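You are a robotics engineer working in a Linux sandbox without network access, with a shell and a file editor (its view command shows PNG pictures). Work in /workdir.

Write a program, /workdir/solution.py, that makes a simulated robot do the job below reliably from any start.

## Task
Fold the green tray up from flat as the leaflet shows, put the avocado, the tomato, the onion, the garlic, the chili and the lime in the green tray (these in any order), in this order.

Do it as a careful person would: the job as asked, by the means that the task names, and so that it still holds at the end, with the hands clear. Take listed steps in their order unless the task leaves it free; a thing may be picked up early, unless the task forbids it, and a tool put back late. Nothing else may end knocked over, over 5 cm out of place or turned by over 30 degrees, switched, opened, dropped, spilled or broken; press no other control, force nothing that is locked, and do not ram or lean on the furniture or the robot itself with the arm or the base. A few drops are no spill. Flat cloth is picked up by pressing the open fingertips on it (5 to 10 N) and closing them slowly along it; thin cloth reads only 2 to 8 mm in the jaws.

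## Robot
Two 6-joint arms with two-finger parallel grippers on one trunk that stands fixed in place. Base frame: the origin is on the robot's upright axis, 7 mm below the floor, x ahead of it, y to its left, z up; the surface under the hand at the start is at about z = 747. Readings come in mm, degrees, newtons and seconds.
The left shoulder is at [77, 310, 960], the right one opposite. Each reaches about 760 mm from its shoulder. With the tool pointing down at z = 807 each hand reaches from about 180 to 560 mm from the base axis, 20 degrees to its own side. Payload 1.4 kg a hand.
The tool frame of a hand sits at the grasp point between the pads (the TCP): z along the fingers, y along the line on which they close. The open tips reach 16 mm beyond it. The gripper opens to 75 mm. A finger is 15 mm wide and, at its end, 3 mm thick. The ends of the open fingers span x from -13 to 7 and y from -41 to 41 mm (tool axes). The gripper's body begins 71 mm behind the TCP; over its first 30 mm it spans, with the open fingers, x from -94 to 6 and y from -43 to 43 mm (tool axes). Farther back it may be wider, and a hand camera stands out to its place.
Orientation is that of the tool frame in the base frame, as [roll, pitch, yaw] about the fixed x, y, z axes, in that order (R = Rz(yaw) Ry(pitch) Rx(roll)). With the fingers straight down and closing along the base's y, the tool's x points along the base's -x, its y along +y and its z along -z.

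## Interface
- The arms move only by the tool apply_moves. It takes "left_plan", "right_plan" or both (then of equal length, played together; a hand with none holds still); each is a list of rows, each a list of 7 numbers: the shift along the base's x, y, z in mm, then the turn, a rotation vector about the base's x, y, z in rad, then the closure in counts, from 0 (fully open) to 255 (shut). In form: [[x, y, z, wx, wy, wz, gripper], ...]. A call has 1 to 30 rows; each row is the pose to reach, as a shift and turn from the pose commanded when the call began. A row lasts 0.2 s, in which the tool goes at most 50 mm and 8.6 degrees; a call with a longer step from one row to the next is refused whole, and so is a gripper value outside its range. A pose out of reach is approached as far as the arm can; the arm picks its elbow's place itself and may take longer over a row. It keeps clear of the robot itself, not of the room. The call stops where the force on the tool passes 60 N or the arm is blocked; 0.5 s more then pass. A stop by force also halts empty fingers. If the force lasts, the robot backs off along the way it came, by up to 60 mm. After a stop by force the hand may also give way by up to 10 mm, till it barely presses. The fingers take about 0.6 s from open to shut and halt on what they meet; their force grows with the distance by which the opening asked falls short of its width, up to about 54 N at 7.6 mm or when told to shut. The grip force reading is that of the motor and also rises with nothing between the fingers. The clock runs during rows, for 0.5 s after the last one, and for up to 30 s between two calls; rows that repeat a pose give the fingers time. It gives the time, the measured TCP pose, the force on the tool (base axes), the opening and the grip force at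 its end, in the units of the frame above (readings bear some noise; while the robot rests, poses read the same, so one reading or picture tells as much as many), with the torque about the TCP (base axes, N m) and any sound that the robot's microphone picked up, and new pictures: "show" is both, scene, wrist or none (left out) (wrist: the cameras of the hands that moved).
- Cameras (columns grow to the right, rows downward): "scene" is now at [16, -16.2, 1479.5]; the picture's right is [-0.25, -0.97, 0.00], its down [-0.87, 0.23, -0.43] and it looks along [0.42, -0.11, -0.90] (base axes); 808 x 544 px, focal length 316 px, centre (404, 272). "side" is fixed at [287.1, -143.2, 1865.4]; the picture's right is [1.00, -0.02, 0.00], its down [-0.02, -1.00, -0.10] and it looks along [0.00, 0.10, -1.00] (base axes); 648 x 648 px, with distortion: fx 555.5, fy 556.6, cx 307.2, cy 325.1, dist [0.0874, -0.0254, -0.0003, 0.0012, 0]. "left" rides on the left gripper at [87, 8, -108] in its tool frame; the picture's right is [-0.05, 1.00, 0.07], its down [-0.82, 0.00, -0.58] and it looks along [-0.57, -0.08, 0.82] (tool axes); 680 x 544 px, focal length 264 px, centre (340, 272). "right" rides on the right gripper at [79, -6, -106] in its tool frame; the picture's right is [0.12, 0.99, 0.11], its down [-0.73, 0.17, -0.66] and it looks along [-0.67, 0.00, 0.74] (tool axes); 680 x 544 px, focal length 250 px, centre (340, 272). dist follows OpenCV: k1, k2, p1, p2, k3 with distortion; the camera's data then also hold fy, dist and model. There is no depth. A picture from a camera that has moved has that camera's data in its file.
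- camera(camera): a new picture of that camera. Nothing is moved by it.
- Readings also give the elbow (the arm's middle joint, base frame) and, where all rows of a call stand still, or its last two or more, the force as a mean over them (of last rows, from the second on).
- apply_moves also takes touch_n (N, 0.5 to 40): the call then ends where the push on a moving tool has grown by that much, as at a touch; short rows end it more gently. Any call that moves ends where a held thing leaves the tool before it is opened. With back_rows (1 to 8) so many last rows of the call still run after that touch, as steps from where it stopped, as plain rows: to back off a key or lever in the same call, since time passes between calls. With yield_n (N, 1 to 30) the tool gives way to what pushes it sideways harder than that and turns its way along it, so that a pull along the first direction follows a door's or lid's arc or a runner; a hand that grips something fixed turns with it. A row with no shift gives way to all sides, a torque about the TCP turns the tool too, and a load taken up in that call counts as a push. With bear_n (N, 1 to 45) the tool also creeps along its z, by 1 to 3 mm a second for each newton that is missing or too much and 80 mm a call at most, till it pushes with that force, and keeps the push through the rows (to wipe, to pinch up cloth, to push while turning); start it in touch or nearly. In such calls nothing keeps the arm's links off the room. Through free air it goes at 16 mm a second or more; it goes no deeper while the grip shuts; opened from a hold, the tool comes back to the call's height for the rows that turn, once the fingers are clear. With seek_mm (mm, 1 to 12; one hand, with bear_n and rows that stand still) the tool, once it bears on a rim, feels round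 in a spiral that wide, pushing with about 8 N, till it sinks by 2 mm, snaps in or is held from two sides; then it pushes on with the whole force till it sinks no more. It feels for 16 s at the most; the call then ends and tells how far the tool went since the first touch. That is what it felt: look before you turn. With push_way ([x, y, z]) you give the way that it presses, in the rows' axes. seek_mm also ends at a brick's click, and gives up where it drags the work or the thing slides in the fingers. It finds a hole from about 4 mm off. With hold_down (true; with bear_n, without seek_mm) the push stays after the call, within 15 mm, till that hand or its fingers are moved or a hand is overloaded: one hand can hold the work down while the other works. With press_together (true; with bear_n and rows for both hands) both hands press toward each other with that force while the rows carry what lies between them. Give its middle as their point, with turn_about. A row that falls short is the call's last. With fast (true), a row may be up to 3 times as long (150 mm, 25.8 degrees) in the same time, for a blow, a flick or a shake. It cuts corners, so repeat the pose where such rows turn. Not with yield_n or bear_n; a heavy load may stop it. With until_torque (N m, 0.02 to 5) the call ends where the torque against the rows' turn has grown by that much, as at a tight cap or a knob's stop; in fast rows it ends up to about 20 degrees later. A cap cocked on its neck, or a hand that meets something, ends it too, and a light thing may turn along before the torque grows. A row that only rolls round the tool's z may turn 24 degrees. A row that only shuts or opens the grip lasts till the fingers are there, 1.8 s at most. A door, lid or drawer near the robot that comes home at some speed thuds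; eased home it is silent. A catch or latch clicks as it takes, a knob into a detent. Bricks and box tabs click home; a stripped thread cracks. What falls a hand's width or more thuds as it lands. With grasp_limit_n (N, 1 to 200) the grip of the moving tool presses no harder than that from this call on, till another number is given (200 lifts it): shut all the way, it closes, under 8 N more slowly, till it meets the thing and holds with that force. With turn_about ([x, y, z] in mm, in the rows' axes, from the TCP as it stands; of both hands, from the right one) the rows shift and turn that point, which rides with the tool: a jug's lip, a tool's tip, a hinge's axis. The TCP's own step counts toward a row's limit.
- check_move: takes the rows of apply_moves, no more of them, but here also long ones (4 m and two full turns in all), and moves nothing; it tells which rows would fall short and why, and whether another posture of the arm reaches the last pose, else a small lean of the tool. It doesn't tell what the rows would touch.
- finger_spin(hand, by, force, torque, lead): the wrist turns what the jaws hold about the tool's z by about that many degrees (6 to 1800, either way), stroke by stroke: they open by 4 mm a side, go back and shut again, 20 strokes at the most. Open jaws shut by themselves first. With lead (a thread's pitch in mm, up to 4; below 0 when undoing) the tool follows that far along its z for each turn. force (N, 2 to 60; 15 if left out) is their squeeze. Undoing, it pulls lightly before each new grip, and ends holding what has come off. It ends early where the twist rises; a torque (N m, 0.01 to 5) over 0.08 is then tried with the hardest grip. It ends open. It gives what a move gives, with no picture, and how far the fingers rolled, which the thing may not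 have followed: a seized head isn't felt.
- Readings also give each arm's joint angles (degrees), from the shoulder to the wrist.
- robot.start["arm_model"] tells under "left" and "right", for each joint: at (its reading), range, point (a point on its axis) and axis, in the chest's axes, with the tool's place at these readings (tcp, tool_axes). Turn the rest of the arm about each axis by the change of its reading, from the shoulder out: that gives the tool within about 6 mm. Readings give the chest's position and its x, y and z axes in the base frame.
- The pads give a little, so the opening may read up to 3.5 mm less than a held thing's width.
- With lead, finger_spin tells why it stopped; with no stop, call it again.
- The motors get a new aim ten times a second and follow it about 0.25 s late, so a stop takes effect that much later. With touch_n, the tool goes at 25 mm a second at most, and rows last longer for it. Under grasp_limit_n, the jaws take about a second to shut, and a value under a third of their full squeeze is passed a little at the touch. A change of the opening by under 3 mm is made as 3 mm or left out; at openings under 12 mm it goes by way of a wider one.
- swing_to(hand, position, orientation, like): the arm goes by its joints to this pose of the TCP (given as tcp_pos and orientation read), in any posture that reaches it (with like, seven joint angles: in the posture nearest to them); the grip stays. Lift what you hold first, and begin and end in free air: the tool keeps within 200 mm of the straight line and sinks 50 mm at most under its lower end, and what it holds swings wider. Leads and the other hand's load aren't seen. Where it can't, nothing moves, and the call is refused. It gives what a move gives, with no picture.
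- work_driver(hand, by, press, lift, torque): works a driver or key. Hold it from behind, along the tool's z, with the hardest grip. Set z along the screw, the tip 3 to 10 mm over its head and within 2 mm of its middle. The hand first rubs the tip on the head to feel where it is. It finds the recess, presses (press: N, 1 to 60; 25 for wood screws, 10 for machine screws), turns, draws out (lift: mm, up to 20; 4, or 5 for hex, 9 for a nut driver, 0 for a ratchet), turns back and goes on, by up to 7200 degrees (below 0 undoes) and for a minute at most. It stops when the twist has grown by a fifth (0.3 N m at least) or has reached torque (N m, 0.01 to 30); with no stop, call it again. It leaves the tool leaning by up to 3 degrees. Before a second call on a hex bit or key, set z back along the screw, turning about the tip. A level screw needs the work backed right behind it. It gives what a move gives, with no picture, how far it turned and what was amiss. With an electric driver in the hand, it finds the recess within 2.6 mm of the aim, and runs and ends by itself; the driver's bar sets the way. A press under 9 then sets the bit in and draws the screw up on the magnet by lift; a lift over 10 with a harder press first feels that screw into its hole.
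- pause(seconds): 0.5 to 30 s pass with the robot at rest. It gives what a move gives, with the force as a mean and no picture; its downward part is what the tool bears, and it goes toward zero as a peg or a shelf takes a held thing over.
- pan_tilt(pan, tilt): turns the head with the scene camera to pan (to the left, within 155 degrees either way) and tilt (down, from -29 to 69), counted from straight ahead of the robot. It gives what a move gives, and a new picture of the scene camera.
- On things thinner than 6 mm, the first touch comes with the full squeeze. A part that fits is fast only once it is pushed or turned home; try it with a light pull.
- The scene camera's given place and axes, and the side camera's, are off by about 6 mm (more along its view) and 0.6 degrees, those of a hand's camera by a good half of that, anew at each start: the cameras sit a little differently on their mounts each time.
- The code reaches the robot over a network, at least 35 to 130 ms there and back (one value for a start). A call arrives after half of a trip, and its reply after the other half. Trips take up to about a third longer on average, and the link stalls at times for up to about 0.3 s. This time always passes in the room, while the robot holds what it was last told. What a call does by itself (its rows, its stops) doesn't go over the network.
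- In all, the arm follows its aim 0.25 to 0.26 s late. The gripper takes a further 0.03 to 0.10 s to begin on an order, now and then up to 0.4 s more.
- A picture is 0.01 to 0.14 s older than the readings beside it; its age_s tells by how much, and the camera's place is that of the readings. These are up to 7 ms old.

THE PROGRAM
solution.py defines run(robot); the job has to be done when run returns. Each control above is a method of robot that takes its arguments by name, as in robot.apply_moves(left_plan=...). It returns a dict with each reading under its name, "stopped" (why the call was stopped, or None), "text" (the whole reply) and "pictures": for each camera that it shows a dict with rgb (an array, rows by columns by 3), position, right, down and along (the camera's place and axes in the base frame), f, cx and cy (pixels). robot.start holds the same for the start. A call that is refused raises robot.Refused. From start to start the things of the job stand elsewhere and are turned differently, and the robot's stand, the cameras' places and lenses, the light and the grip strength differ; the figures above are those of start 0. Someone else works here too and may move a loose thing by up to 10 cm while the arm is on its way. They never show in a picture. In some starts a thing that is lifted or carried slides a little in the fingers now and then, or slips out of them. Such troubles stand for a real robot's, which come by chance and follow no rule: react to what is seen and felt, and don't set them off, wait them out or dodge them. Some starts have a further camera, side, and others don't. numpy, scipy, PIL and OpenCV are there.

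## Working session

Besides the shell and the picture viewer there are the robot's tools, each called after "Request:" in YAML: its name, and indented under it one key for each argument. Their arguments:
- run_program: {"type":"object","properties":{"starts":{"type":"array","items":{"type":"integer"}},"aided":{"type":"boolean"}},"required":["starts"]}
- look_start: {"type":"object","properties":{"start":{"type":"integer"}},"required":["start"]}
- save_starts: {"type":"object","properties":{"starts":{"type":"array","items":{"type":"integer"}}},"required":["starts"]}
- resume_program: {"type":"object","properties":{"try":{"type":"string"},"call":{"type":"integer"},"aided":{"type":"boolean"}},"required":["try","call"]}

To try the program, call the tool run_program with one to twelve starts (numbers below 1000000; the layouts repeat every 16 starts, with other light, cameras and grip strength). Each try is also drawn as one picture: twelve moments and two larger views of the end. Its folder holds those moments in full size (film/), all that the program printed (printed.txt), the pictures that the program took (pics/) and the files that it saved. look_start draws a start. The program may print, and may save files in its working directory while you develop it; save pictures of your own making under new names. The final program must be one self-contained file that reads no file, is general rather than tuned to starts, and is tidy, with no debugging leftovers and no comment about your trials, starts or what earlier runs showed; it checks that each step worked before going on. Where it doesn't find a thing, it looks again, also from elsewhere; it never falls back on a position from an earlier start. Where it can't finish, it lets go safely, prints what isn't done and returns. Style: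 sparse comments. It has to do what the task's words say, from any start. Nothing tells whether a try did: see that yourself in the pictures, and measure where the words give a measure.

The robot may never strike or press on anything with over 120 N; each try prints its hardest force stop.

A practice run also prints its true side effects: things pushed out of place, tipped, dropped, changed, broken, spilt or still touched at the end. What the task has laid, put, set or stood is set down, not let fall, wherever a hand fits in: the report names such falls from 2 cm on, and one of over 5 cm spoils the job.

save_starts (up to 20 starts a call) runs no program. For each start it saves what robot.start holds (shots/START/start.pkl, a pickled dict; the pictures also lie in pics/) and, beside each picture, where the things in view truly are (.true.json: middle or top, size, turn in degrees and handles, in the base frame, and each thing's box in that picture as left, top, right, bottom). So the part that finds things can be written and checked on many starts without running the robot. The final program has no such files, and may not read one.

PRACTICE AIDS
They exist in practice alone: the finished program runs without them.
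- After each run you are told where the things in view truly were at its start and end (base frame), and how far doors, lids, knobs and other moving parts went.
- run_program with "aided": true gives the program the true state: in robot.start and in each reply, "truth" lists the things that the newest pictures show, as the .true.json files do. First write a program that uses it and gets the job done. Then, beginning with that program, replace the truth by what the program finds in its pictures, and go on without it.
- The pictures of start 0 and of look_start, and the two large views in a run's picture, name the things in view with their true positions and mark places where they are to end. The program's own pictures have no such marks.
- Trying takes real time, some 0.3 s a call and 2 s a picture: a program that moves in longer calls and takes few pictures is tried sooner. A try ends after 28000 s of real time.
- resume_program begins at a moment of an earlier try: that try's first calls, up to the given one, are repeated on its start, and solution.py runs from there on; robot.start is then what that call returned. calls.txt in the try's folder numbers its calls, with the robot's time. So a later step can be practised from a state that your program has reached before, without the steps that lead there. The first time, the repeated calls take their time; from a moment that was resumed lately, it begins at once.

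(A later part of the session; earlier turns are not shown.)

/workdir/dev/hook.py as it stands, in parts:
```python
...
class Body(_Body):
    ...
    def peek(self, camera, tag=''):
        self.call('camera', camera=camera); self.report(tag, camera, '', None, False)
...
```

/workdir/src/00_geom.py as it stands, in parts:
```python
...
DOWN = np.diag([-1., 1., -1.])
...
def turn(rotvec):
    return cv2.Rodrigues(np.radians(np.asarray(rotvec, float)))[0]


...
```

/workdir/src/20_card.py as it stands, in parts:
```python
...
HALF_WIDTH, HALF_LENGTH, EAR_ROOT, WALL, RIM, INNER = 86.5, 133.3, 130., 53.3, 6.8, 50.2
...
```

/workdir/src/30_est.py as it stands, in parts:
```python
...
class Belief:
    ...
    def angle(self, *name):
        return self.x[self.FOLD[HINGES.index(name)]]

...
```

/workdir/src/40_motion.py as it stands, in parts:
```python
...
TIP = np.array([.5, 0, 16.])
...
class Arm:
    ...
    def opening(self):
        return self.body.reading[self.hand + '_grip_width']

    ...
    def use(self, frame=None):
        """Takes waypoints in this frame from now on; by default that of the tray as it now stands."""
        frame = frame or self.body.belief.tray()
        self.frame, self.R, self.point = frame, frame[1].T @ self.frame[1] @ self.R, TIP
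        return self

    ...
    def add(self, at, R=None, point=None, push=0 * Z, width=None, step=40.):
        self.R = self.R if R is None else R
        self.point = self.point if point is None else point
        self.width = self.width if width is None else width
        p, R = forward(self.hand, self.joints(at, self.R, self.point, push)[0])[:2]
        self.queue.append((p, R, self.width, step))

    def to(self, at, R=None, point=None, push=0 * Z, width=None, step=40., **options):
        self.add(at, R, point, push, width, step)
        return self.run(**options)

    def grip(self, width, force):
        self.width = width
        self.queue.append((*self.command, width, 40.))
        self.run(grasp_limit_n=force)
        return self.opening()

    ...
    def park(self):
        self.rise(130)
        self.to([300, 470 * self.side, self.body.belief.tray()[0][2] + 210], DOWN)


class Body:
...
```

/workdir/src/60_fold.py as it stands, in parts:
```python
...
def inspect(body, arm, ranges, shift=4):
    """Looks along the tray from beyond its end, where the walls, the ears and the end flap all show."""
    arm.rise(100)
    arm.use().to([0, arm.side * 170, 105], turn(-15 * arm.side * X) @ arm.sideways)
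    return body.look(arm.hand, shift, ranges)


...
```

```bash
cd /workdir && cat dev/hook.py dev/e24.py dev/e26.py dev/mk.sh dev/dry.py dev/lg.sh dev/last.sh dev/base.py dev/ov.py dev/sheet.py
```

```text
import pickle, glob, time, sys
np.set_printoptions(precision=1, suppress=True, linewidth=220)
_log = None
def log(*a):
    global _log
    if _log is None: _log = open('log.txt', 'a')
    print(*a, file=_log, flush=True)
def short(n):
    if n[0] == 'wall': return 'B' if n[1] > 0 else 'F'
    if n[0] == 'ear': return ('l' if n[2] > 0 else 'r') + ('b' if n[1] > 0 else 'f')
    return ('L' if n[1] > 0 else 'R') + {'outer': 'o', 'rim': 't', 'inner': 'i'}[n[0]]
def truename(n, flip):
    fb = lambda s: 'back' if s * flip > 0 else 'front'; lr = lambda s: 'left' if s * flip > 0 else 'right'
    if n[0] == 'wall': return 'green tray %s wall' % fb(n[1])
    if n[0] == 'ear': return 'green tray %s %s ear' % (lr(n[2]), fb(n[1]))
    return 'green tray %s %s' % (lr(n[1]), {'outer': 'outer wall', 'rim': 'wall top', 'inner': 'inner wall'}[n[0]])
_Body = Body
class Body(_Body):
    def __init__(self, robot):
        _Body.__init__(self, robot); self.n = 0; self.truth = {}; self.extra = {}; self.note(robot.start); self.resumed = False
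        for f in sorted(glob.glob('/workdir/runs/*/state2.pk'))[::-1] if self.reading['time_s'] else []:
            with open(f, 'rb') as fh:
                try:
                    while True:
                        k, st = pickle.load(fh)
                        if abs(k[0] - self.reading['time_s']) < 1.2 and np.abs(np.subtract(k[1], self.key()[1])).max() < 2: best = st; self.resumed = True
                except EOFError: pass
            if self.resumed:
                self.n, self.truth, self.extra, bel, arms = best; self.belief.__dict__.update(bel)
                for s in arms: self.arms[s].__dict__.update(arms[s]); self.arms[s].queue = []
                log('resumed', f, self.n); break
        assert self.resumed or not self.reading['time_s']
    def key(self): return (self.reading['time_s'], [round(v) for h in HANDS for v in self.reading[h + '_tcp_pos']])
    def save(self):
        with open('state2.pk', 'ab') as f:
            pickle.dump((self.key(), (self.n, self.truth, self.extra, {k: v for k, v in self.belief.__dict__.items() if k != 'seen'},
                                      {s: {k: v for k, v in a.__dict__.items() if k != 'body'} for s, a in self.arms.items()})), f)
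    def note(self, r):
        self.now = {t['name']: t for t in r.get('truth', [])}; self.truth.update(self.now)
    def call(self, control, **kw):
        self.save(); self.n += 1
        r = _Body.call(self, control, **kw); self.note(r)
        extra = [l for l in r['text'].split('\n') if l and not l.startswith(('left_', 'right_', 'chest', 'head', 'time_s', 'left joints', 'right joints', 'taken', 'stops so far'))]
        if extra and (control != 'check_move' or 'short' in r['text']): log('  #%d' % self.n, ' | '.join(extra).replace('the force on the tool changed by as much as was asked; the commanded pose now lies on the row\'s line, as far along as the tool got', 'touch').replace('out of reach, approached as far as the arm can', 'OOR')[:170])
        return r
    def look(self, camera, shift=.5, ranges=None, tag=None):
        B = self.belief; before = B.x.copy(), B.cov.copy(), dict(B.card_green)
        v = _Body.look(self, camera, shift, ranges)
        r = dict(v.reading); pic = dict(r['pictures'][camera]); pic['rgb'] = cv2.imencode('.png', pic['rgb'], [cv2.IMWRITE_PNG_COMPRESSION, 1])[1]; r['pictures'] = {camera: pic}
        pickle.dump((camera, r, shift, ranges, before), open('look%03d.pk' % self.n, 'wb'))
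        self.report(tag or sys._getframe(1).f_code.co_name, camera, '%d/%d' % (v.hits, v.misses), ranges)
        return v
    def peek(self, camera, tag=''):
        self.call('camera', camera=camera); self.report(tag, camera, '', None, False)
    def report(self, tag, camera, text, ranges, est=True):
        B = self.belief; t = self.truth.get('green tray'); flip = -1 if t and t['yaw'] > 0 else 1; out = []
        for n in HINGES:
            a = B.angle(*n); tr = self.now.get(truename(n, flip), {}).get('now'); old = self.extra.get(n, (0, 0))
            if (ranges and n in ranges) or abs(a - old[0]) > 2.5 or (tr is not None and (abs(tr - old[1]) > 1.5 or (est and abs(tr - a) > 5))):
                out.append(short(n) + ('%.0f' % a if est else '') + ('' if tr is None else '(%.0f)' % tr)); self.extra[n] = a, old[1] if tr is None else tr
        if est: out.append('T%s' % B.x[:4].round(0).astype(int))
        if camera in HANDS:
            a = self.arms[SIDE[camera]]; p, R = a.tool(); o, T = B.tray()
            out.append('tip%s w%.0f F%s' % (((p + R @ a.point - o + (B.x[B.JITTER[:3]] if est else 0)) @ T).round(0).astype(int), a.opening(), a.force().round(0).astype(int)))
        log('#%d %s %s %s' % (self.n, tag, camera[0], text), *out)
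def begin(body):
    for a in body.arms.values(): a.to([300,470*a.side,960],DOWN)
    body.call('pan_tilt',pan=0,tilt=62); t=body.truth['green tray']
    body.belief.x[:4]=[*t['centre'][:2],742,(t['yaw']+180)%180-90]; body.look('scene')
    for a in body.arms.values(): calibrate(body,a)
def run(robot):
    body=Body(robot); L,R=body.arms[1],body.arms[-1]
    begin(body)
    slide_blank(body,[np.array([385,-15,0])]); L.park()
    pinch_wall(body,R,1,-75); R.park(); pinch_wall(body,L,-1,60)
    assert body.belief.angle('wall',-1)>30
    hold_down(body,L); body.look('left',2)
    for sx in(1,-1): crease_wall(body,R,sx)
    for sx in(1,-1): fold_ear(body,R,sx)
    lift_flap(body,R); body.peek('left')
def run(robot):
    body=Body(robot); L,R=body.arms[1],body.arms[-1]
    for sx in(1,-1): crease_wall(body,R,sx)
    for sx in(1,-1): fold_ear(body,R,sx)
    lift_flap(body,R); R.use(); N=(0,0)
    P=[(-122,100,0,0,N,0),(-120,40,0,0,N,0),(-120,5,0,0,N,0),(-108,5,0,0,(4,0),0)]+[(-108*cos(a),108*sin(a)-17,0,0,(4,1),a==60) for a in(24,36,48,60)]+[(-102*cos(a),102*sin(a)-20,0,0,(4,0),a==90) for a in(75,90)]
    P+=[(20,80,0,0,(4,0),0),(34,72,0,0,(3,-2),1),(38,60,0,0,(0,-5),1),(37,50,0,0,(0,-8),1),(34,42,0,0,(0,-10),1)]
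    roll_over(body,R,P); body.peek('left')
#!/bin/bash
cat /workdir/src/*.py /workdir/dev/hook.py "$@" > /workdir/solution.py
"""Dry run of solution.py against an ideal robot: catches typos before a real try."""
import os; os.environ['OMP_NUM_THREADS']='1'; os.environ['OPENBLAS_NUM_THREADS']='1'
import sys,pickle,json,glob,runpy,numpy as np
from scipy.spatial.transform import Rotation as Rot
st=int(sys.argv[1]); s=pickle.load(open(f'/workdir/shots/{st}/start.pkl','rb'))
d={}
for f in glob.glob(f'/workdir/shots/{st}/pics/*.true.json'):
    for t in json.load(open(f))['things']: d[t['name']]=t
s['truth']=list(d.values())
class R:
    class Refused(Exception): pass
    start=s
    def __init__(s_): s_.r=dict(s,text='')
    def __getattr__(s_,n):
        def f(**k):
            r=s_.r=dict(s_.r)
            if n=='swing_to': r[k['hand']+'_tcp_pos']=k['position']; r[k['hand']+'_orientation']=k['orientation']
            if n=='apply_moves':
                for h in('left','right'):
                    if h+'_plan' in k:
                        w=k[h+'_plan'][-1]; r[h+'_tcp_pos']=list(np.add(r[h+'_tcp_pos'],w[:3]))
                        r[h+'_orientation']=list((Rot.from_rotvec(w[3:6])*Rot.from_euler('xyz',r[h+'_orientation'],degrees=True)).as_euler('xyz',degrees=True))
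            return r
        return f
os.system('rm -rf /tmp/dry'); os.makedirs('/tmp/dry'); os.chdir('/tmp/dry')
g={}; exec(compile(open('/workdir/solution.py').read(),'solution.py','exec'),g)
def upd(self,view,shift=0,ranges=None):
    for n,(a,b) in (ranges or {}).items(): self.x[self.FOLD[g['HINGES'].index(n)]]=.25*a+.75*b
    return 200,0
g['Belief'].update=upd
if len(sys.argv)>2:
    init=g['Belief'].__init__
    def i2(self): init(self); self.x[:4]=385,0,745,0
    g['Belief'].__init__=i2
g['run'](R()); print('dry ok')
#!/bin/bash
cat ${1:-$(/workdir/dev/last.sh)}/log.txt | grep -v " calibrate \| begin " | sed 's/\.0,/,/g; s/\.0\]/]/g; s/  */ /g; s/\[ /[/g; s/ (the readings are.*//; s/the force on the tool passed its limit at//; s/the arm would meet//' | cut -c1-150 | head -${2:-70}
#!/bin/bash
ls -d /workdir/runs/* | sort | tail -${1:-1}
import os; os.environ['OMP_NUM_THREADS']='1'; os.environ['OPENBLAS_NUM_THREADS']='1'
import glob,pickle,sys,time,json
for _f in sorted(glob.glob('/workdir/src/*.py')): exec(compile(open(_f).read(),_f,'exec'))
np.set_printoptions(precision=1,suppress=True,linewidth=200)
def overlay(B,v,S=1):
    im=cv2.resize((255*(v.reading['pictures'][v.name]['rgb'][...,::-1]/255.)**.7).astype(np.uint8),None,fx=S,fy=S,interpolation=cv2.INTER_CUBIC); s=B.seen
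    for sol in v.robot:
        d=(sol.points-v.eye)@v.axes[:,2]
        if d.min()>5: cv2.polylines(im,[cv2.convexHull(((v.project(sol.points)+.5)*S).astype(np.int32))],True,(255,128,0),1)
    for uv,g,d in zip(v.project(s['points']),s['good'],s['due']):
        if g or d: cv2.circle(im,tuple((((uv+.5)*S-.5)*16).astype(int).tolist()),20,(0,255,255) if g and d else (255,255,255) if g else (0,0,255),-1,cv2.LINE_AA,4)
    return im
def grid(ims,cols,w,name='a'):
    ims=[cv2.resize(i,(w,int(w*ims[0].shape[0]/ims[0].shape[1])),interpolation=cv2.INTER_AREA) for i in ims]
    while len(ims)%cols: ims.append(ims[0]*0)
    cv2.imwrite(f'/workdir/view/{name}.png',np.vstack([np.hstack(ims[i:i+cols]) for i in range(0,len(ims),cols)]))
# ov.py RUN n1 n2 ... : redo these looks and draw them
exec(open('/workdir/dev/base.py').read())
def redo(run,n):
    cam,r,shift,ranges,(x,cov,cg)=pickle.load(open(f'{run}/look{n:03d}.pk','rb')); p=r['pictures'][cam]; p['rgb']=cv2.imdecode(p['rgb'],1)
    B=Belief(); B.x,B.cov,B.card_green=x,cov,cg; v=View(cam,r); t=time.time(); g=B.update(v,shift,ranges)
    print(n,*g,B.x[:4],B.x[B.FOLD],'sd',np.sqrt(np.diag(B.cov))[B.FOLD].round(),'%.1fs'%(time.time()-t)); return B,v
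if __name__=='__main__':
    run=sorted(glob.glob('/workdir/runs/'+sys.argv[1]+('' if '_' in sys.argv[1] else '*')))[0]
    ims=[overlay(*redo(run,int(n))) for n in sys.argv[2:]]; c=min(len(ims),3 if len(ims)!=4 else 2); grid(ims,c,min(680,1440//c))
import sys,cv2,numpy as np,os
# sheet.py out cols width [x0,y0,x1,y1] files...
out,cols,w=sys.argv[1],int(sys.argv[2]),int(sys.argv[3]); fs=sys.argv[4:]; crop=None; ims=[]
for f in fs:
    if f=='-': crop=None; continue
    if not f.endswith('.png'): crop=list(map(int,f.split(','))); continue
    im=cv2.imread(f)
    if crop: im=im[crop[1]:crop[3],crop[0]:crop[2]]
    im=cv2.resize(im,(w,int(w*im.shape[0]/im.shape[1])),interpolation=cv2.INTER_CUBIC if w>im.shape[1] else cv2.INTER_AREA)
    im=(255*(im/255.)**0.75).astype(np.uint8)
    cv2.putText(im,os.path.basename(f)[:-4],(4,14),0,.45,(0,255,255),1); ims.append(im)
h=max(i.shape[0] for i in ims)
ims=[np.vstack([i,np.zeros((h-i.shape[0],w,3),np.uint8)]) for i in ims]
while len(ims)%cols: ims.append(np.zeros_like(ims[0]))
cv2.imwrite('/workdir/view/'+out+'.png',np.vstack([np.hstack(ims[i:i+cols]) for i in range(0,len(ims),cols)]))
```

```bash
cd /workdir && dev/lg.sh runs/049_start0; ls runs/049_start0/pics | tail -12; tail -25 runs/049_start0/calls.txt | cut -c1-160
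```

```text
resumed /workdir/runs/048_start0/state2.pk 141
#144 creased r B(144) lb(-20) rb(-20) tip[51 -102 28] w0 F[8 -1 19]
#147 creased l B(142) tip[-1 86 2] w0 F[0 -1 26]
#151 inspect r 349/4 B84(83) lb-20(-9) rb-9 T[379 -19 751 0] tip[9 -171 104] w0 F[4 1 0]
#154 creased r F(148) lf(-28) rf(-28) tip[-46 -93 28] w0 F[-5 2 19]
#156 creased l F(145) lf(-23) rf(-23) tip[0 85 2] w0 F[-1 0 27]
#160 inspect r 366/2 lb-20(-9) F81 lf-20(-12) rf-12 T[380 -19 751 1] tip[-2 -170 105] w0 F[-2 0 0]
#166 inspect r 329/5 lb-20(-9) rb58(58) lf-20(-12) T[381 -20 751 1] tip[1 -168 106] w0 F[3 1 0]
#172 inspect r 284/4 lb-20(-9) lf-20(-12) rf70(70) T[382 -21 751 1] tip[-1 -168 106] w0 F[-3 0 0]
#175 lift_flap r 203/7 lb-20(-9) T[382 -19 751 1] tip[-1 -255 28] w36 F[-1 -1 1]
#179 lift_flap r 181/115 lb-10(-9) rb58(63) Ro32(33) Rt19(15) Ri11(14) T[381 -18 751 1] tip[1 -206 80] w36 F[0 -5 3]
#183 inspect r 176/58 rb57(58) Ro10(10) Rt-4(-0) Ri5(-0) T[381 -19 751 1] tip[1 -170 105] w36 F[3 1 1]
#186 -54,76 r 45/105 rb85(62) F78 rf78(71) Ro64(37) Rt78(34) Ri16(14) T[381 -19 751 1] tip[0 -184 76] w0 F[-1 -4 0]
#188 0,82 r 46/109 rb85(82) rf85(82) Ro74(66) Rt127(55) Ri18(10) T[381 -19 751 1] tip[-1 -127 84] w0 F[-2 -3 2]
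#190 34,72 r 154/18 B78 rb90(110) rf90(106) Ro104(94) Rt83(52) Ri16(10) T[381 -19 751 1] tip[0 -90 73] w0 F[-3 -2 5]
#192 38,60 r 55/47 rb85(102) rf85(104) Ro63(92) Rt77(71) Ri15(12) T[380 -19 751 1] tip[2 -90 61] w0 F[0 1 6]
#194 37,50 r 56/100 rb85(92) rf91(92) Ro57(89) Rt73(83) Ri15(23) T[380 -19 751 1] tip[3 -92 49] w0 F[1 1 5]
#196 34,42 r 46/92 B81 rb85(90) rf85(90) Ro55(88) Rt66(97) Ri15(24) T[379 -20 751 1] tip[3 -96 39] w0 F[-1 0 4]
#197 l tip[1 86 2] w0 F[-1 -1 27]
223_right.json
223_right.png
226_right.json
226_right.png
228_right.json
228_right.png
230_right.json
230_right.png
232_right.json
232_right.png
233_left.json
233_left.png
173 296.6 s apply_moves
174 297.6 s apply_moves
175 297.6 s camera
176 298.6 s apply_moves
177 299.8 s apply_moves
178 305.8 s apply_moves
179 305.8 s camera
180 308.8 s apply_moves
181 309.8 s apply_moves
182 312.7 s apply_moves
183 312.8 s camera
184 319.9 s apply_moves
185 324.7 s apply_moves
186 324.8 s camera
187 327.7 s apply_moves
188 327.8 s camera
189 330.1 s apply_moves
190 330.2 s camera
191 331.7 s apply_moves
192 331.8 s camera
193 333.4 s apply_moves
194 333.4 s camera
195 334.8 s apply_moves
196 334.8 s camera
197 335.3 s camera
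```

View /workdir/start0/pics/000_scene.png

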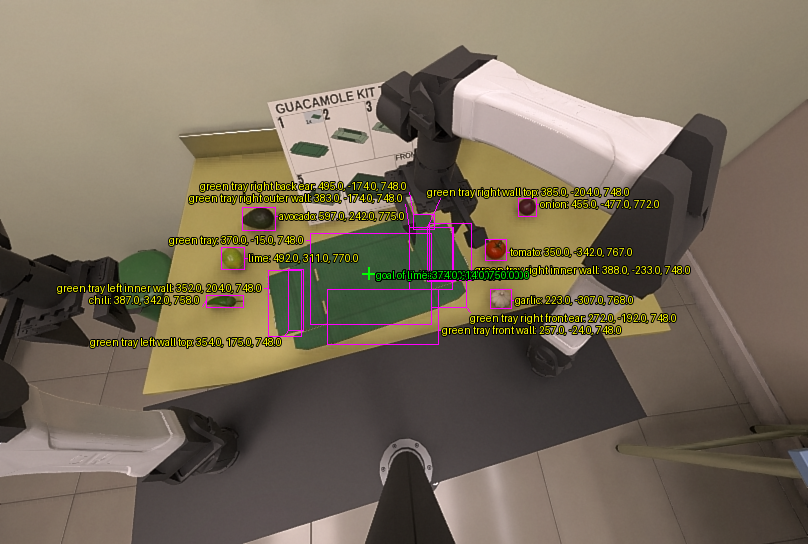

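```bash
cd /workdir && python3 dev/sheet.py a 2 600 runs/049_start0/pics/{226_right,228_right,232_right,233_left}.png
```

```text
(no output)
```

View /workdir/view/a.png

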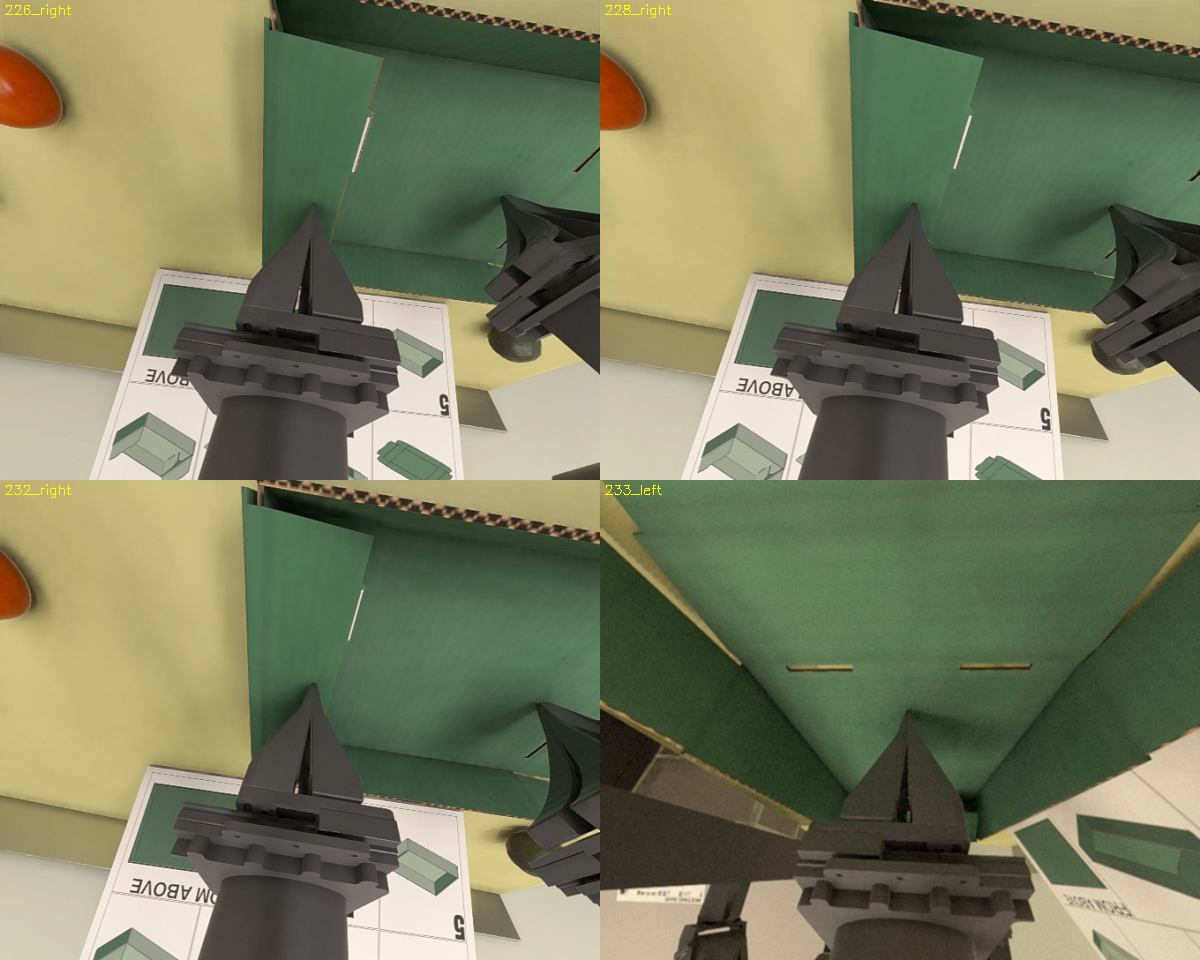

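```bash
cd /workdir && cat > dev/e27.py <<'EOF'
def run(robot):
    body=Body(robot); L,R=body.arms[1],body.arms[-1]; arm=R; sy=-1
    pt = lambda u, z: np.array([0, sy * (HALF_LENGTH - u), z])
    fo = lambda u, z: np.array([0, -sy * u, z])
    for u,z,w,f,show in [(20,80,25,(4,0),0),(34,72,46,(3,-2),0),(38,60,50,(0,-4),1),(38,50,49,(0,-4),0),(36,42,45,(0,-4),1),(32,34,36,(0,-4),0),(26,27,28,(0,-4),1),(20,22,21,(0,-3),1),(16,14,17,(0,-3),1)]:
        arm.add(pt(u,z),DOWN,TIP-sy*(w/2+1.5)*Y,fo(*f),w,step=6)
        if show: arm.run(grasp_limit_n=200); body.peek('right','%d,%d'%(u,z))
    arm.to(pt(3.5,14),point=TIP,step=6)
    for f in (15,30,60):
        arm.grip(0,f); body.peek('right','grip%d'%f)
    arm.grip(30,200); body.peek('right','open')
    arm.to(pt(3.5,90)); inspect(body,arm,{('outer',sy):(0,110),('rim',sy):(0,110),('inner',sy):(0,110)}); body.peek('scene'); body.peek('left')
EOF
dev/mk.sh dev/e27.py && python3 dev/dry.py 0 1
```

```text
dry ok
```

Request:
resume_program:
  try: "049_start0"
  call: 188
  aided: true

```text
start 0: the program crashed; ended at 345 s after 23 calls; force stops 0; side effects: kit tray is still touched; picture: runs/050_start0/film.png
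truly, at the start (base frame, mm): green tray middle [370.0, -15.0, 748.0], turned -85.0 degrees; avocado middle [597.0, 242.0, 775.0], turned 74.0 degrees; green tray inside top [374.0, -14.0, 750.0], turned -85.0 degrees; tomato middle [350.0, -342.0, 767.0], turned -90.0 degrees; onion middle [455.0, -477.0, 772.0], turned -125.0 degrees; garlic middle [223.0, -307.0, 768.0], turned -151.0 degrees; chili middle [387.0, 342.0, 758.0], turned -102.0 degrees; lime middle [492.0, 311.0, 770.0], turned 25.0 degrees; green tray right front ear middle [272.0, -192.0, 748.0], turned to 0.0 degrees (shut 90.0, open 0.0); green tray right outer wall middle [383.0, -174.0, 748.0], turned to 0.0 degrees (shut 90.0, open 0.0); green tray right wall top middle [385.0, -204.0, 748.0], turned to 0.0 degrees (shut 90.0, open 0.0); green tray front wall middle [257.0, -24.0, 748.0], turned to 0.0 degrees (shut 90.0, open 0.0); green tray right inner wall middle [388.0, -233.0, 748.0], turned to 0.0 degrees (shut 90.0, open 0.0); green tray left inner wall middle [352.0, 204.0, 748.0], turned to 0.0 degrees (shut 90.0, open 0.0); green tray right back ear middle [495.0, -174.0, 748.0], turned to 0.0 degrees (shut 90.0, open 0.0); green tray left wall top middle [354.0, 175.0, 748.0], turned to 0.0 degrees (shut 90.0, open 0.0)
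truly, at the end (base frame, mm): green tray middle [380.0, -19.0, 748.0], turned -90.0 degrees; avocado middle [597.0, 242.0, 775.0], turned 74.0 degrees; green tray inside top [384.0, -19.0, 750.0], turned -90.0 degrees; tomato middle [350.0, -342.0, 767.0], turned -90.0 degrees; onion middle [455.0, -477.0, 772.0], turned -125.0 degrees; garlic middle [223.0, -307.0, 768.0], turned -151.0 degrees; chili middle [387.0, 342.0, 758.0], turned -102.0 degrees; lime middle [492.0, 311.0, 770.0], turned 25.0 degrees; green tray right inner wall middle [380.0, -167.0, 811.0], turned to 36.5 degrees (shut 90.0, open 0.0); green tray left outer wall middle [379.0, 141.0, 748.0], turned to 0.1 degrees (shut 90.0, open 0.0); green tray right wall top middle [380.0, -187.0, 791.0], turned to 55.2 degrees (shut 90.0, open 0.0); green tray left wall top middle [379.0, 171.0, 748.0], turned to -0.0 degrees (shut 90.0, open 0.0); green tray right outer wall middle [380.0, -170.0, 768.0], turned to 47.5 degrees (shut 90.0, open 0.0); green tray right front ear middle [327.0, -157.0, 780.0], turned to 78.8 degrees (shut 90.0, open 0.0); green tray right back ear middle [431.0, -155.0, 778.0], turned to 81.3 degrees (shut 90.0, open 0.0); green tray left back ear middle [475.0, 150.0, 773.0], turned to -8.6 degrees (shut 90.0, open 0.0)
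truly, parts that move: green tray right front ear turns from 90 (shut) to 0 (open) degrees: 0 at the start, -28 to 105.8 on the way, 78.8 at the end; green tray right outer wall turns from 90 (shut) to 0 (open) degrees: 0 at the start, 0 to 92.1 on the way, 47.5 at the end; green tray right wall top turns from 90 (shut) to 0 (open) degrees: 0 at the start, -0.3 to 98.5 on the way, 55.2 at the end; green tray front wall turns from 90 (shut) to 0 (open) degrees: 0 at the start, 0 to 147.5 on the way, 79.6 at the end; green tray right inner wall turns from 90 (shut) to 0 (open) degrees: 0 at the start, 0 to 67.5 on the way, 36.5 at the end; green tray left inner wall turns from 90 (shut) to 0 (open) degrees: 0 at the start, -0.1 to 0 on the way, 0 at the end; green tray right back ear turns from 90 (shut) to 0 (open) degrees: 0 at the start, -20.7 to 103.7 on the way, 81.3 at the end; green tray left wall top turns from 90 (shut) to 0 (open) degrees: 0 at the start, -0.1 to 0 on the way, -0 at the end
Traceback (most recent call last):
  File "solution.py", line 913, in run
    arm.to(pt(3.5,90)); inspect(body,arm,{('outer',sy):(0,110),('rim',sy):(0,110),('inner',sy):(0,110)}); body.peek('scene'); body.peek('left')
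                        ~~~~~~~^^^^^^^^^^^^^^^^^^^^^^^^^^^^^^^^^^^^^^^^^^^^^^^^^^^^^^^^^^^^^^^^^^^^^^^^^
  File "solution.py", line 711, in inspect
    return body.look(arm.hand, shift, ranges)
           ~~~~~~~~~^^^^^^^^^^^^^^^^^^^^^^^^^
  File "solution.py", line 884, in look
    v = _Body.look(self, camera, shift, ranges)
  File "solution.py", line 653, in look
    view.hits, view.misses = self.belief.update(view, shift, ranges)
                             ~~~~~~~~~~~~~~~~~~^^^^^^^^^^^^^^^^^^^^^
  File "solution.py", line 506, in update
    starts = self.guesses(view, {name: span for name, span in ranges.items() if np.ptp(span) > 30})
  File "solution.py", line 454, in guesses
    found += [(score[best] + s, x) for s, x in self.guesses(view, {n: ranges[n] for n in rest})]
                                               ~~~~~~~~~~~~^^^^^^^^^^^^^^^^^^^^^^^^^^^^^^^^^^^^
  File "solution.py", line 449, in guesses
    score = self.sweep(view, name, angles, names) - 2 * ((angles - angles.mean()) / len(angles)) ** 2
            ~~~~~~~~~~^^^^^^^^^^^^^^^^^^^^^^^^^^^
  File "solution.py", line 438, in sweep
    seen = view.find_edges(points + pivot, outward, normals, False, fixed, 4)
  File "solution.py", line 284, in find_edges
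    steps = np.arange(-np.ceil(reach.max()) - 2, np.ceil(reach.max()) + 2.1, .5)
                               ~~~~~~~~~^^
ValueError: zero-size array to reduction operation maximum which has no identity
```

```bash
cd /workdir && dev/lg.sh
```

```text
resumed /workdir/runs/049_start0/state2.pk 188
#190 38,60 r rb(104) rf(106) Ro(92) Rt(68) Ri(12) tip[1 -90 63] w50 F[0 1 5]
#192 36,42 r rb(92) rf(92) Ro(90) Rt(88) Ri(23) tip[0 -93 43] w45 F[0 1 4]
#194 26,27 r rb(90) rf(90) Rt(98) Ri(48) tip[0 -107 30] w26 F[0 0 7]
#196 20,22 r Ri(61) tip[1 -113 25] w21 F[1 -1 6]
#198 16,14 r Ri(62) tip[1 -114 27] w20 F[0 -1 21]
#201 grip15 r tip[2 -125 27] w20 F[3 -1 20]
#203 grip30 r Rt(96) Ri(64) tip[3 -124 27] w19 F[3 0 19]
#205 grip60 r Rt(94) Ri(67) tip[2 -124 27] w19 F[0 -2 19]
#207 open r tip[-1 -127 17] w30 F[0 0 2]
```

```bash
cd /workdir && ls runs/050_start0/pics/*.png | tail -10 | tr '\n' ' '; f=($(ls runs/050_start0/pics/*.png | tail -10)); python3 dev/sheet.py a 3 480 140,0,540,380 ${f[2]} ${f[3]} ${f[4]} ${f[7]} ${f[8]} - ${f[9]}
```

```text
runs/050_start0/pics/227_right.png runs/050_start0/pics/229_right.png runs/050_start0/pics/231_right.png runs/050_start0/pics/233_right.png runs/050_start0/pics/235_right.png runs/050_start0/pics/238_right.png runs/050_start0/pics/240_right.png runs/050_start0/pics/242_right.png runs/050_start0/pics/244_right.png runs/050_start0/pics/248_right.png 
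```

View /workdir/view/a.png

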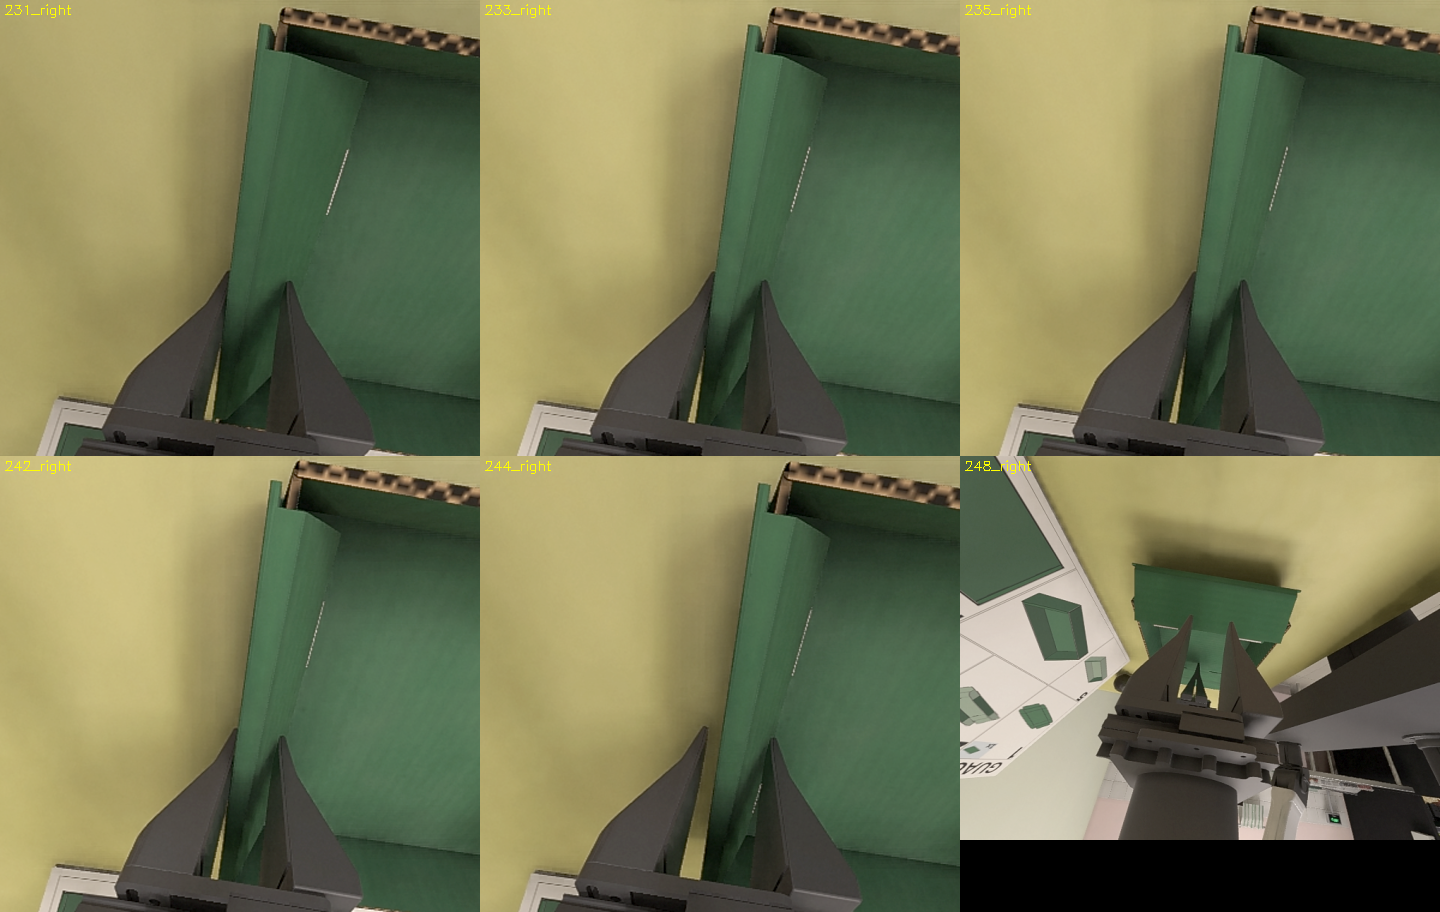

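```bash
cd /workdir && cat > dev/e28.py <<'EOF'
def run(robot):
    body=Body(robot); L,R=body.arms[1],body.arms[-1]; arm=R; sy=-1
    pt = lambda u, z: np.array([0, sy * (HALF_LENGTH - u), z])
    fo = lambda u, z: np.array([0, -sy * u, z])
    def peek(t):
        for n in ('outer','rim','inner'): body.extra[n,sy]=(body.belief.angle(n,sy),-99)
        body.peek('right',t)
    for u,z,w,f,show in [(30,20,33,(0,-1),0),(30,10,33,(0,-1),1)]:
        arm.add(pt(u,z),DOWN,TIP-sy*(w/2+1.5)*Y,fo(*f),w,step=6)
        if show: arm.run(grasp_limit_n=200); peek('%d,%d'%(u,z))
    arm.to(pt(10,10),point=TIP,step=6)
    for f in (15,30,60):
        w=arm.grip(0,f); peek('grip%d'%f)
        arm.to(pt(w/2-1.5,10),step=6)
    for dz in (10,20):
        arm.to(pt(arm.opening()/2-1.5,10),push=dz*Z,step=6); peek('lift')
    arm.to(pt(arm.opening()/2-1.5,10),step=6)
    arm.grip(34,200); peek('open')
    arm.to(pt(3.5,90)); peek('up'); body.peek('scene'); body.peek('left')
EOF
dev/mk.sh dev/e28.py && python3 dev/dry.py 0 1
```

```text
dry ok
```

Request:
resume_program:
  try: "050_start0"
  call: 194
  aided: true

```text
start 0: the program ran to its end; ended at 348 s after 23 calls; force stops 0; side effects: kit tray is still touched; picture: runs/051_start0/film.png
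truly, at the start (base frame, mm): green tray middle [370.0, -15.0, 748.0], turned -85.0 degrees; avocado middle [597.0, 242.0, 775.0], turned 74.0 degrees; green tray inside top [374.0, -14.0, 750.0], turned -85.0 degrees; tomato middle [350.0, -342.0, 767.0], turned -90.0 degrees; onion middle [455.0, -477.0, 772.0], turned -125.0 degrees; garlic middle [223.0, -307.0, 768.0], turned -151.0 degrees; chili middle [387.0, 342.0, 758.0], turned -102.0 degrees; lime middle [492.0, 311.0, 770.0], turned 25.0 degrees; green tray right front ear middle [272.0, -192.0, 748.0], turned to 0.0 degrees (shut 90.0, open 0.0); green tray right outer wall middle [383.0, -174.0, 748.0], turned to 0.0 degrees (shut 90.0, open 0.0); green tray right wall top middle [385.0, -204.0, 748.0], turned to 0.0 degrees (shut 90.0, open 0.0); green tray front wall middle [257.0, -24.0, 748.0], turned to 0.0 degrees (shut 90.0, open 0.0); green tray right inner wall middle [388.0, -233.0, 748.0], turned to 0.0 degrees (shut 90.0, open 0.0); green tray left inner wall middle [352.0, 204.0, 748.0], turned to 0.0 degrees (shut 90.0, open 0.0); green tray right back ear middle [495.0, -174.0, 748.0], turned to 0.0 degrees (shut 90.0, open 0.0); green tray left wall top middle [354.0, 175.0, 748.0], turned to 0.0 degrees (shut 90.0, open 0.0)
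truly, at the end (base frame, mm): green tray middle [379.0, -19.0, 748.0], turned -90.0 degrees; avocado middle [597.0, 242.0, 775.0], turned 74.0 degrees; green tray inside top [383.0, -19.0, 750.0], turned -90.0 degrees; tomato middle [350.0, -342.0, 767.0], turned -90.0 degrees; onion middle [455.0, -477.0, 772.0], turned -125.0 degrees; garlic middle [223.0, -307.0, 768.0], turned -151.0 degrees; chili middle [387.0, 342.0, 758.0], turned -102.0 degrees; lime middle [492.0, 311.0, 770.0], turned 25.0 degrees; green tray right wall top middle [379.0, -149.0, 803.0], turned to 69.6 degrees (shut 90.0, open 0.0); green tray left outer wall middle [379.0, 141.0, 749.0], turned to 1.0 degrees (shut 90.0, open 0.0); green tray right inner wall middle [379.0, -145.0, 778.0], turned to 108.8 degrees (shut 90.0, open 0.0); green tray right outer wall middle [379.0, -152.0, 775.0], turned to 89.8 degrees (shut 90.0, open 0.0); green tray right back ear middle [429.0, -149.0, 776.0], turned to 89.7 degrees (shut 90.0, open 0.0); green tray right front ear middle [330.0, -149.0, 777.0], turned to 89.7 degrees (shut 90.0, open 0.0); green tray left wall top middle [379.0, 171.0, 749.0], turned to -0.0 degrees (shut 90.0, open 0.0); green tray left back ear middle [473.0, 150.0, 773.0], turned to -8.6 degrees (shut 90.0, open 0.0)
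truly, parts that move: green tray right front ear turns from 90 (shut) to 0 (open) degrees: 0 at the start, 0 to 105.8 on the way, 89.7 at the end; green tray right outer wall turns from 90 (shut) to 0 (open) degrees: 0 at the start, 0 to 92.1 on the way, 89.8 at the end; green tray right wall top turns from 90 (shut) to 0 (open) degrees: 0 at the start, 0 to 98.5 on the way, 69.6 at the end; green tray front wall turns from 90 (shut) to 0 (open) degrees: 0 at the start, 0 to 0 on the way, 0 at the end; green tray right inner wall turns from 90 (shut) to 0 (open) degrees: 0 at the start, 0 to 110.1 on the way, 108.8 at the end; green tray left inner wall turns from 90 (shut) to 0 (open) degrees: 0 at the start, 0 to 0 on the way, 0 at the end; green tray right back ear turns from 90 (shut) to 0 (open) degrees: 0 at the start, 0 to 103.7 on the way, 89.7 at the end; green tray left wall top turns from 90 (shut) to 0 (open) degrees: 0 at the start, 0 to 0 on the way, -0 at the end
```

```bash
cd /workdir && dev/lg.sh
```

```text
resumed /workdir/runs/050_start0/state2.pk 194
#196 30,10 r Ro(89) Rt(98) Ri(53) tip[0 -101 12] w33 F[-2 0 5]
#199 grip15 r Ro(89) Rt(97) Ri(62) tip[0 -123 11] w25 F[-2 -2 1]
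#202 grip30 r Ro(90) Rt(90) Ri(71) tip[0 -121 11] w24 F[0 -1 3]
#205 grip60 r Ro(90) Rt(80) Ri(86) tip[0 -123 12] w20 F[3 -3 3]
#208 lift r Ro(90) Rt(72) Ri(100) tip[-1 -125 15] w15 F[4 -1 -5]
#210 lift r Lo(2) Ro(90) Rt(70) Ri(110) tip[-2 -128 19] w8 F[3 0 -6]
#213 open r Ro(90) Rt(70) Ri(109) tip[0 -130 10] w34 F[0 0 0]
#215 up r Ro(90) Rt(70) Ri(109) tip[0 -129 89] w34 F[-1 -2 -2]
#216 s 
#217 l tip[-1 85 2] w0 F[0 -1 27]
```

```bash
cd /workdir && cat > dev/e29.py <<'EOF'
def run(robot):
    body=Body(robot); L,R=body.arms[1],body.arms[-1]; arm=R; sy=-1
    pt = lambda u, z, x=0: np.array([x, sy * (HALF_LENGTH - u), z])
    def peek(t):
        for n in ('outer','rim','inner'): body.extra[n,sy]=(body.belief.angle(n,sy),-99)
        body.peek('right',t)
    L.park()
    arm.use().to(pt(50,40,20),turn(-20*X)@DOWN,width=0); peek('see')
    arm.to(pt(50,80)); arm.to(pt(5,80),arm.sideways,width=0)
    arm.to(pt(5,59),step=6)
    for f in (5,12,20,30):
        arm.to(pt(5,57),push=-f*Z,step=6); peek('press%d'%f)
    arm.to(pt(5,80)); arm.to(pt(50,80),DOWN); arm.to(pt(50,40,20),turn(-20*X)@DOWN); peek('see'); arm.to(pt(50,90)); peek('up')
EOF
dev/mk.sh dev/e29.py && python3 dev/dry.py 0 1
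```

```text
dry ok
```

Request:
resume_program:
  try: "051_start0"
  call: 215
  aided: true

```text
start 0: the program ran to its end; ended at 369 s after 21 calls; force stops 0; side effects: none; picture: runs/052_start0/film.png
truly, at the start (base frame, mm): green tray middle [370.0, -15.0, 748.0], turned -85.0 degrees; avocado middle [597.0, 242.0, 775.0], turned 74.0 degrees; green tray inside top [374.0, -14.0, 750.0], turned -85.0 degrees; tomato middle [350.0, -342.0, 767.0], turned -90.0 degrees; onion middle [455.0, -477.0, 772.0], turned -125.0 degrees; garlic middle [223.0, -307.0, 768.0], turned -151.0 degrees; chili middle [387.0, 342.0, 758.0], turned -102.0 degrees; lime middle [492.0, 311.0, 770.0], turned 25.0 degrees; green tray right front ear middle [272.0, -192.0, 748.0], turned to 0.0 degrees (shut 90.0, open 0.0); green tray right outer wall middle [383.0, -174.0, 748.0], turned to 0.0 degrees (shut 90.0, open 0.0); green tray right wall top middle [385.0, -204.0, 748.0], turned to 0.0 degrees (shut 90.0, open 0.0); green tray front wall middle [257.0, -24.0, 748.0], turned to 0.0 degrees (shut 90.0, open 0.0); green tray right inner wall middle [388.0, -233.0, 748.0], turned to 0.0 degrees (shut 90.0, open 0.0); green tray left inner wall middle [352.0, 204.0, 748.0], turned to 0.0 degrees (shut 90.0, open 0.0); green tray right back ear middle [495.0, -174.0, 748.0], turned to 0.0 degrees (shut 90.0, open 0.0); green tray left wall top middle [354.0, 175.0, 748.0], turned to 0.0 degrees (shut 90.0, open 0.0)
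truly, at the end (base frame, mm): green tray middle [375.0, -14.0, 748.0], turned -89.0 degrees; avocado middle [597.0, 242.0, 775.0], turned 74.0 degrees; green tray inside top [379.0, -14.0, 750.0], turned -89.0 degrees; tomato middle [350.0, -342.0, 767.0], turned -90.0 degrees; onion middle [455.0, -477.0, 772.0], turned -125.0 degrees; garlic middle [223.0, -307.0, 768.0], turned -151.0 degrees; chili middle [387.0, 342.0, 758.0], turned -102.0 degrees; lime middle [492.0, 311.0, 770.0], turned 25.0 degrees; green tray right wall top middle [377.0, -144.0, 803.0], turned to 69.9 degrees (shut 90.0, open 0.0); green tray right inner wall middle [377.0, -140.0, 778.0], turned to 108.3 degrees (shut 90.0, open 0.0); green tray right outer wall middle [377.0, -147.0, 775.0], turned to 89.7 degrees (shut 90.0, open 0.0); green tray right back ear middle [426.0, -143.0, 776.0], turned to 89.7 degrees (shut 90.0, open 0.0); green tray right front ear middle [327.0, -145.0, 777.0], turned to 89.7 degrees (shut 90.0, open 0.0); green tray back wall middle [463.0, -13.0, 775.0], turned to 86.0 degrees (shut 90.0, open 0.0); green tray front wall middle [286.0, -15.0, 775.0], turned to 84.6 degrees (shut 90.0, open 0.0); leaflet middle [654.0, -95.0, 880.0], turned -89.0 degrees
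truly, parts that move: green tray right front ear turns from 90 (shut) to 0 (open) degrees: 0 at the start, 0 to 90.1 on the way, 89.7 at the end; green tray right outer wall turns from 90 (shut) to 0 (open) degrees: 0 at the start, 0 to 90.5 on the way, 89.7 at the end; green tray right wall top turns from 90 (shut) to 0 (open) degrees: 0 at the start, 0 to 98.5 on the way, 69.9 at the end; green tray front wall turns from 90 (shut) to 0 (open) degrees: 0 at the start, 0 to 84.6 on the way, 84.6 at the end; green tray right inner wall turns from 90 (shut) to 0 (open) degrees: 0 at the start, 0 to 110.1 on the way, 108.3 at the end; green tray left inner wall turns from 90 (shut) to 0 (open) degrees: 0 at the start, 0 to 0 on the way, 0 at the end; green tray right back ear turns from 90 (shut) to 0 (open) degrees: 0 at the start, 0 to 90 on the way, 89.7 at the end; green tray left wall top turns from 90 (shut) to 0 (open) degrees: 0 at the start, 0 to 0 on the way, -0 at the end
```

```bash
cd /workdir && dev/lg.sh; r=$(dev/last.sh); f=($(ls $r/pics/*.png | tail -7)); python3 dev/sheet.py a 3 480  ${f[0]} ${f[3]} ${f[5]}
```

```text
resumed /workdir/runs/051_start0/state2.pk 216
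#220 see r B(86) F(85) Ro(90) Rt(70) Ri(109) tip[19 -83 41] w0 F[-4 -4 1]
#225 press5 r Ro(90) Rt(70) Ri(109) tip[0 -128 59] w0 F[-2 0 9]
#227 press12 r Ro(90) Rt(70) Ri(108) tip[1 -127 59] w0 F[0 0 15]
#229 press20 r Ro(90) Rt(70) Ri(108) tip[2 -128 60] w0 F[1 0 24]
#231 press30 r Ro(90) Rt(70) Ri(108) tip[-1 -129 56] w0 F[2 0 30]
#235 see r Ro(90) Rt(70) Ri(108) tip[19 -83 41] w0 F[-2 -1 -1]
#237 up r Ro(90) Rt(70) Ri(108) tip[0 -84 88] w0 F[-2 -2 0]
```

View /workdir/view/a.png

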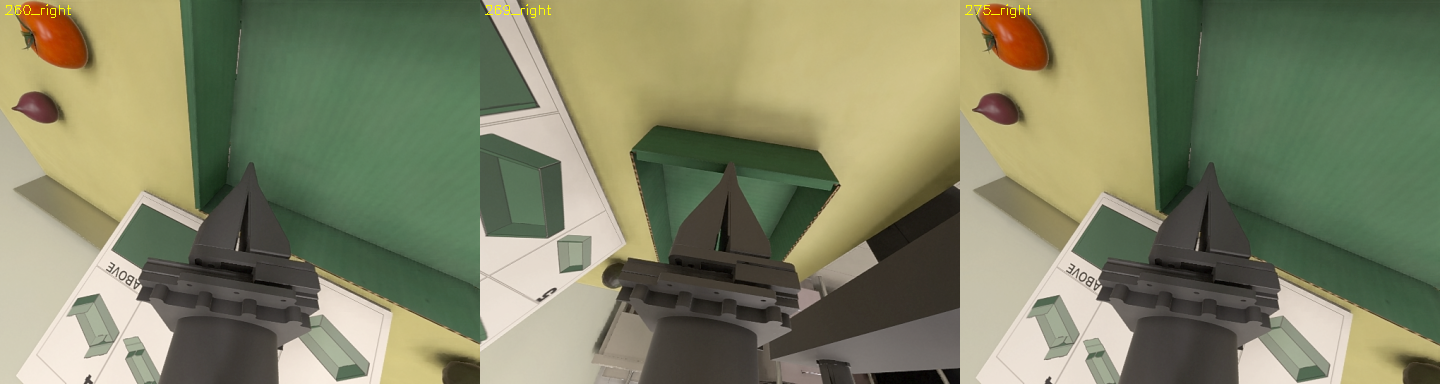

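```bash
cd /workdir && cat > dev/e30.py <<'EOF'
def run(robot):
    body=Body(robot); L,R=body.arms[1],body.arms[-1]; arm=R; sy=-1
    pt = lambda u, z, x=0: np.array([x, sy * (HALF_LENGTH - u), z])
    def peek(t):
        for n in ('outer','rim','inner'): body.extra[n,sy]=(body.belief.angle(n,sy),-99)
        body.peek('right',t+' %.1f %.0fN'%(arm.opening(),body.reading['right_gripper_force']))
    arm.to(pt(13,11),point=TIP,step=6)
    arm.to(pt(6,11),width=0,step=2,grasp_limit_n=200); peek('grip')
    for i in range(6):
        if arm.opening()<10.5: break
        arm.to(pt(4,11)); peek('wait')
    for f in (12,6,3):
        arm.grip(0,f); peek('relax%d'%f)
    arm.to(pt(3.4,5),step=2); peek('down')
    arm.grip(34,200); peek('open')
    arm.to(pt(3.5,90)); peek('up')
    arm.to(pt(50,90),width=0)
EOF
dev/mk.sh dev/e30.py && python3 dev/dry.py 0 1
```

```text
dry ok
```

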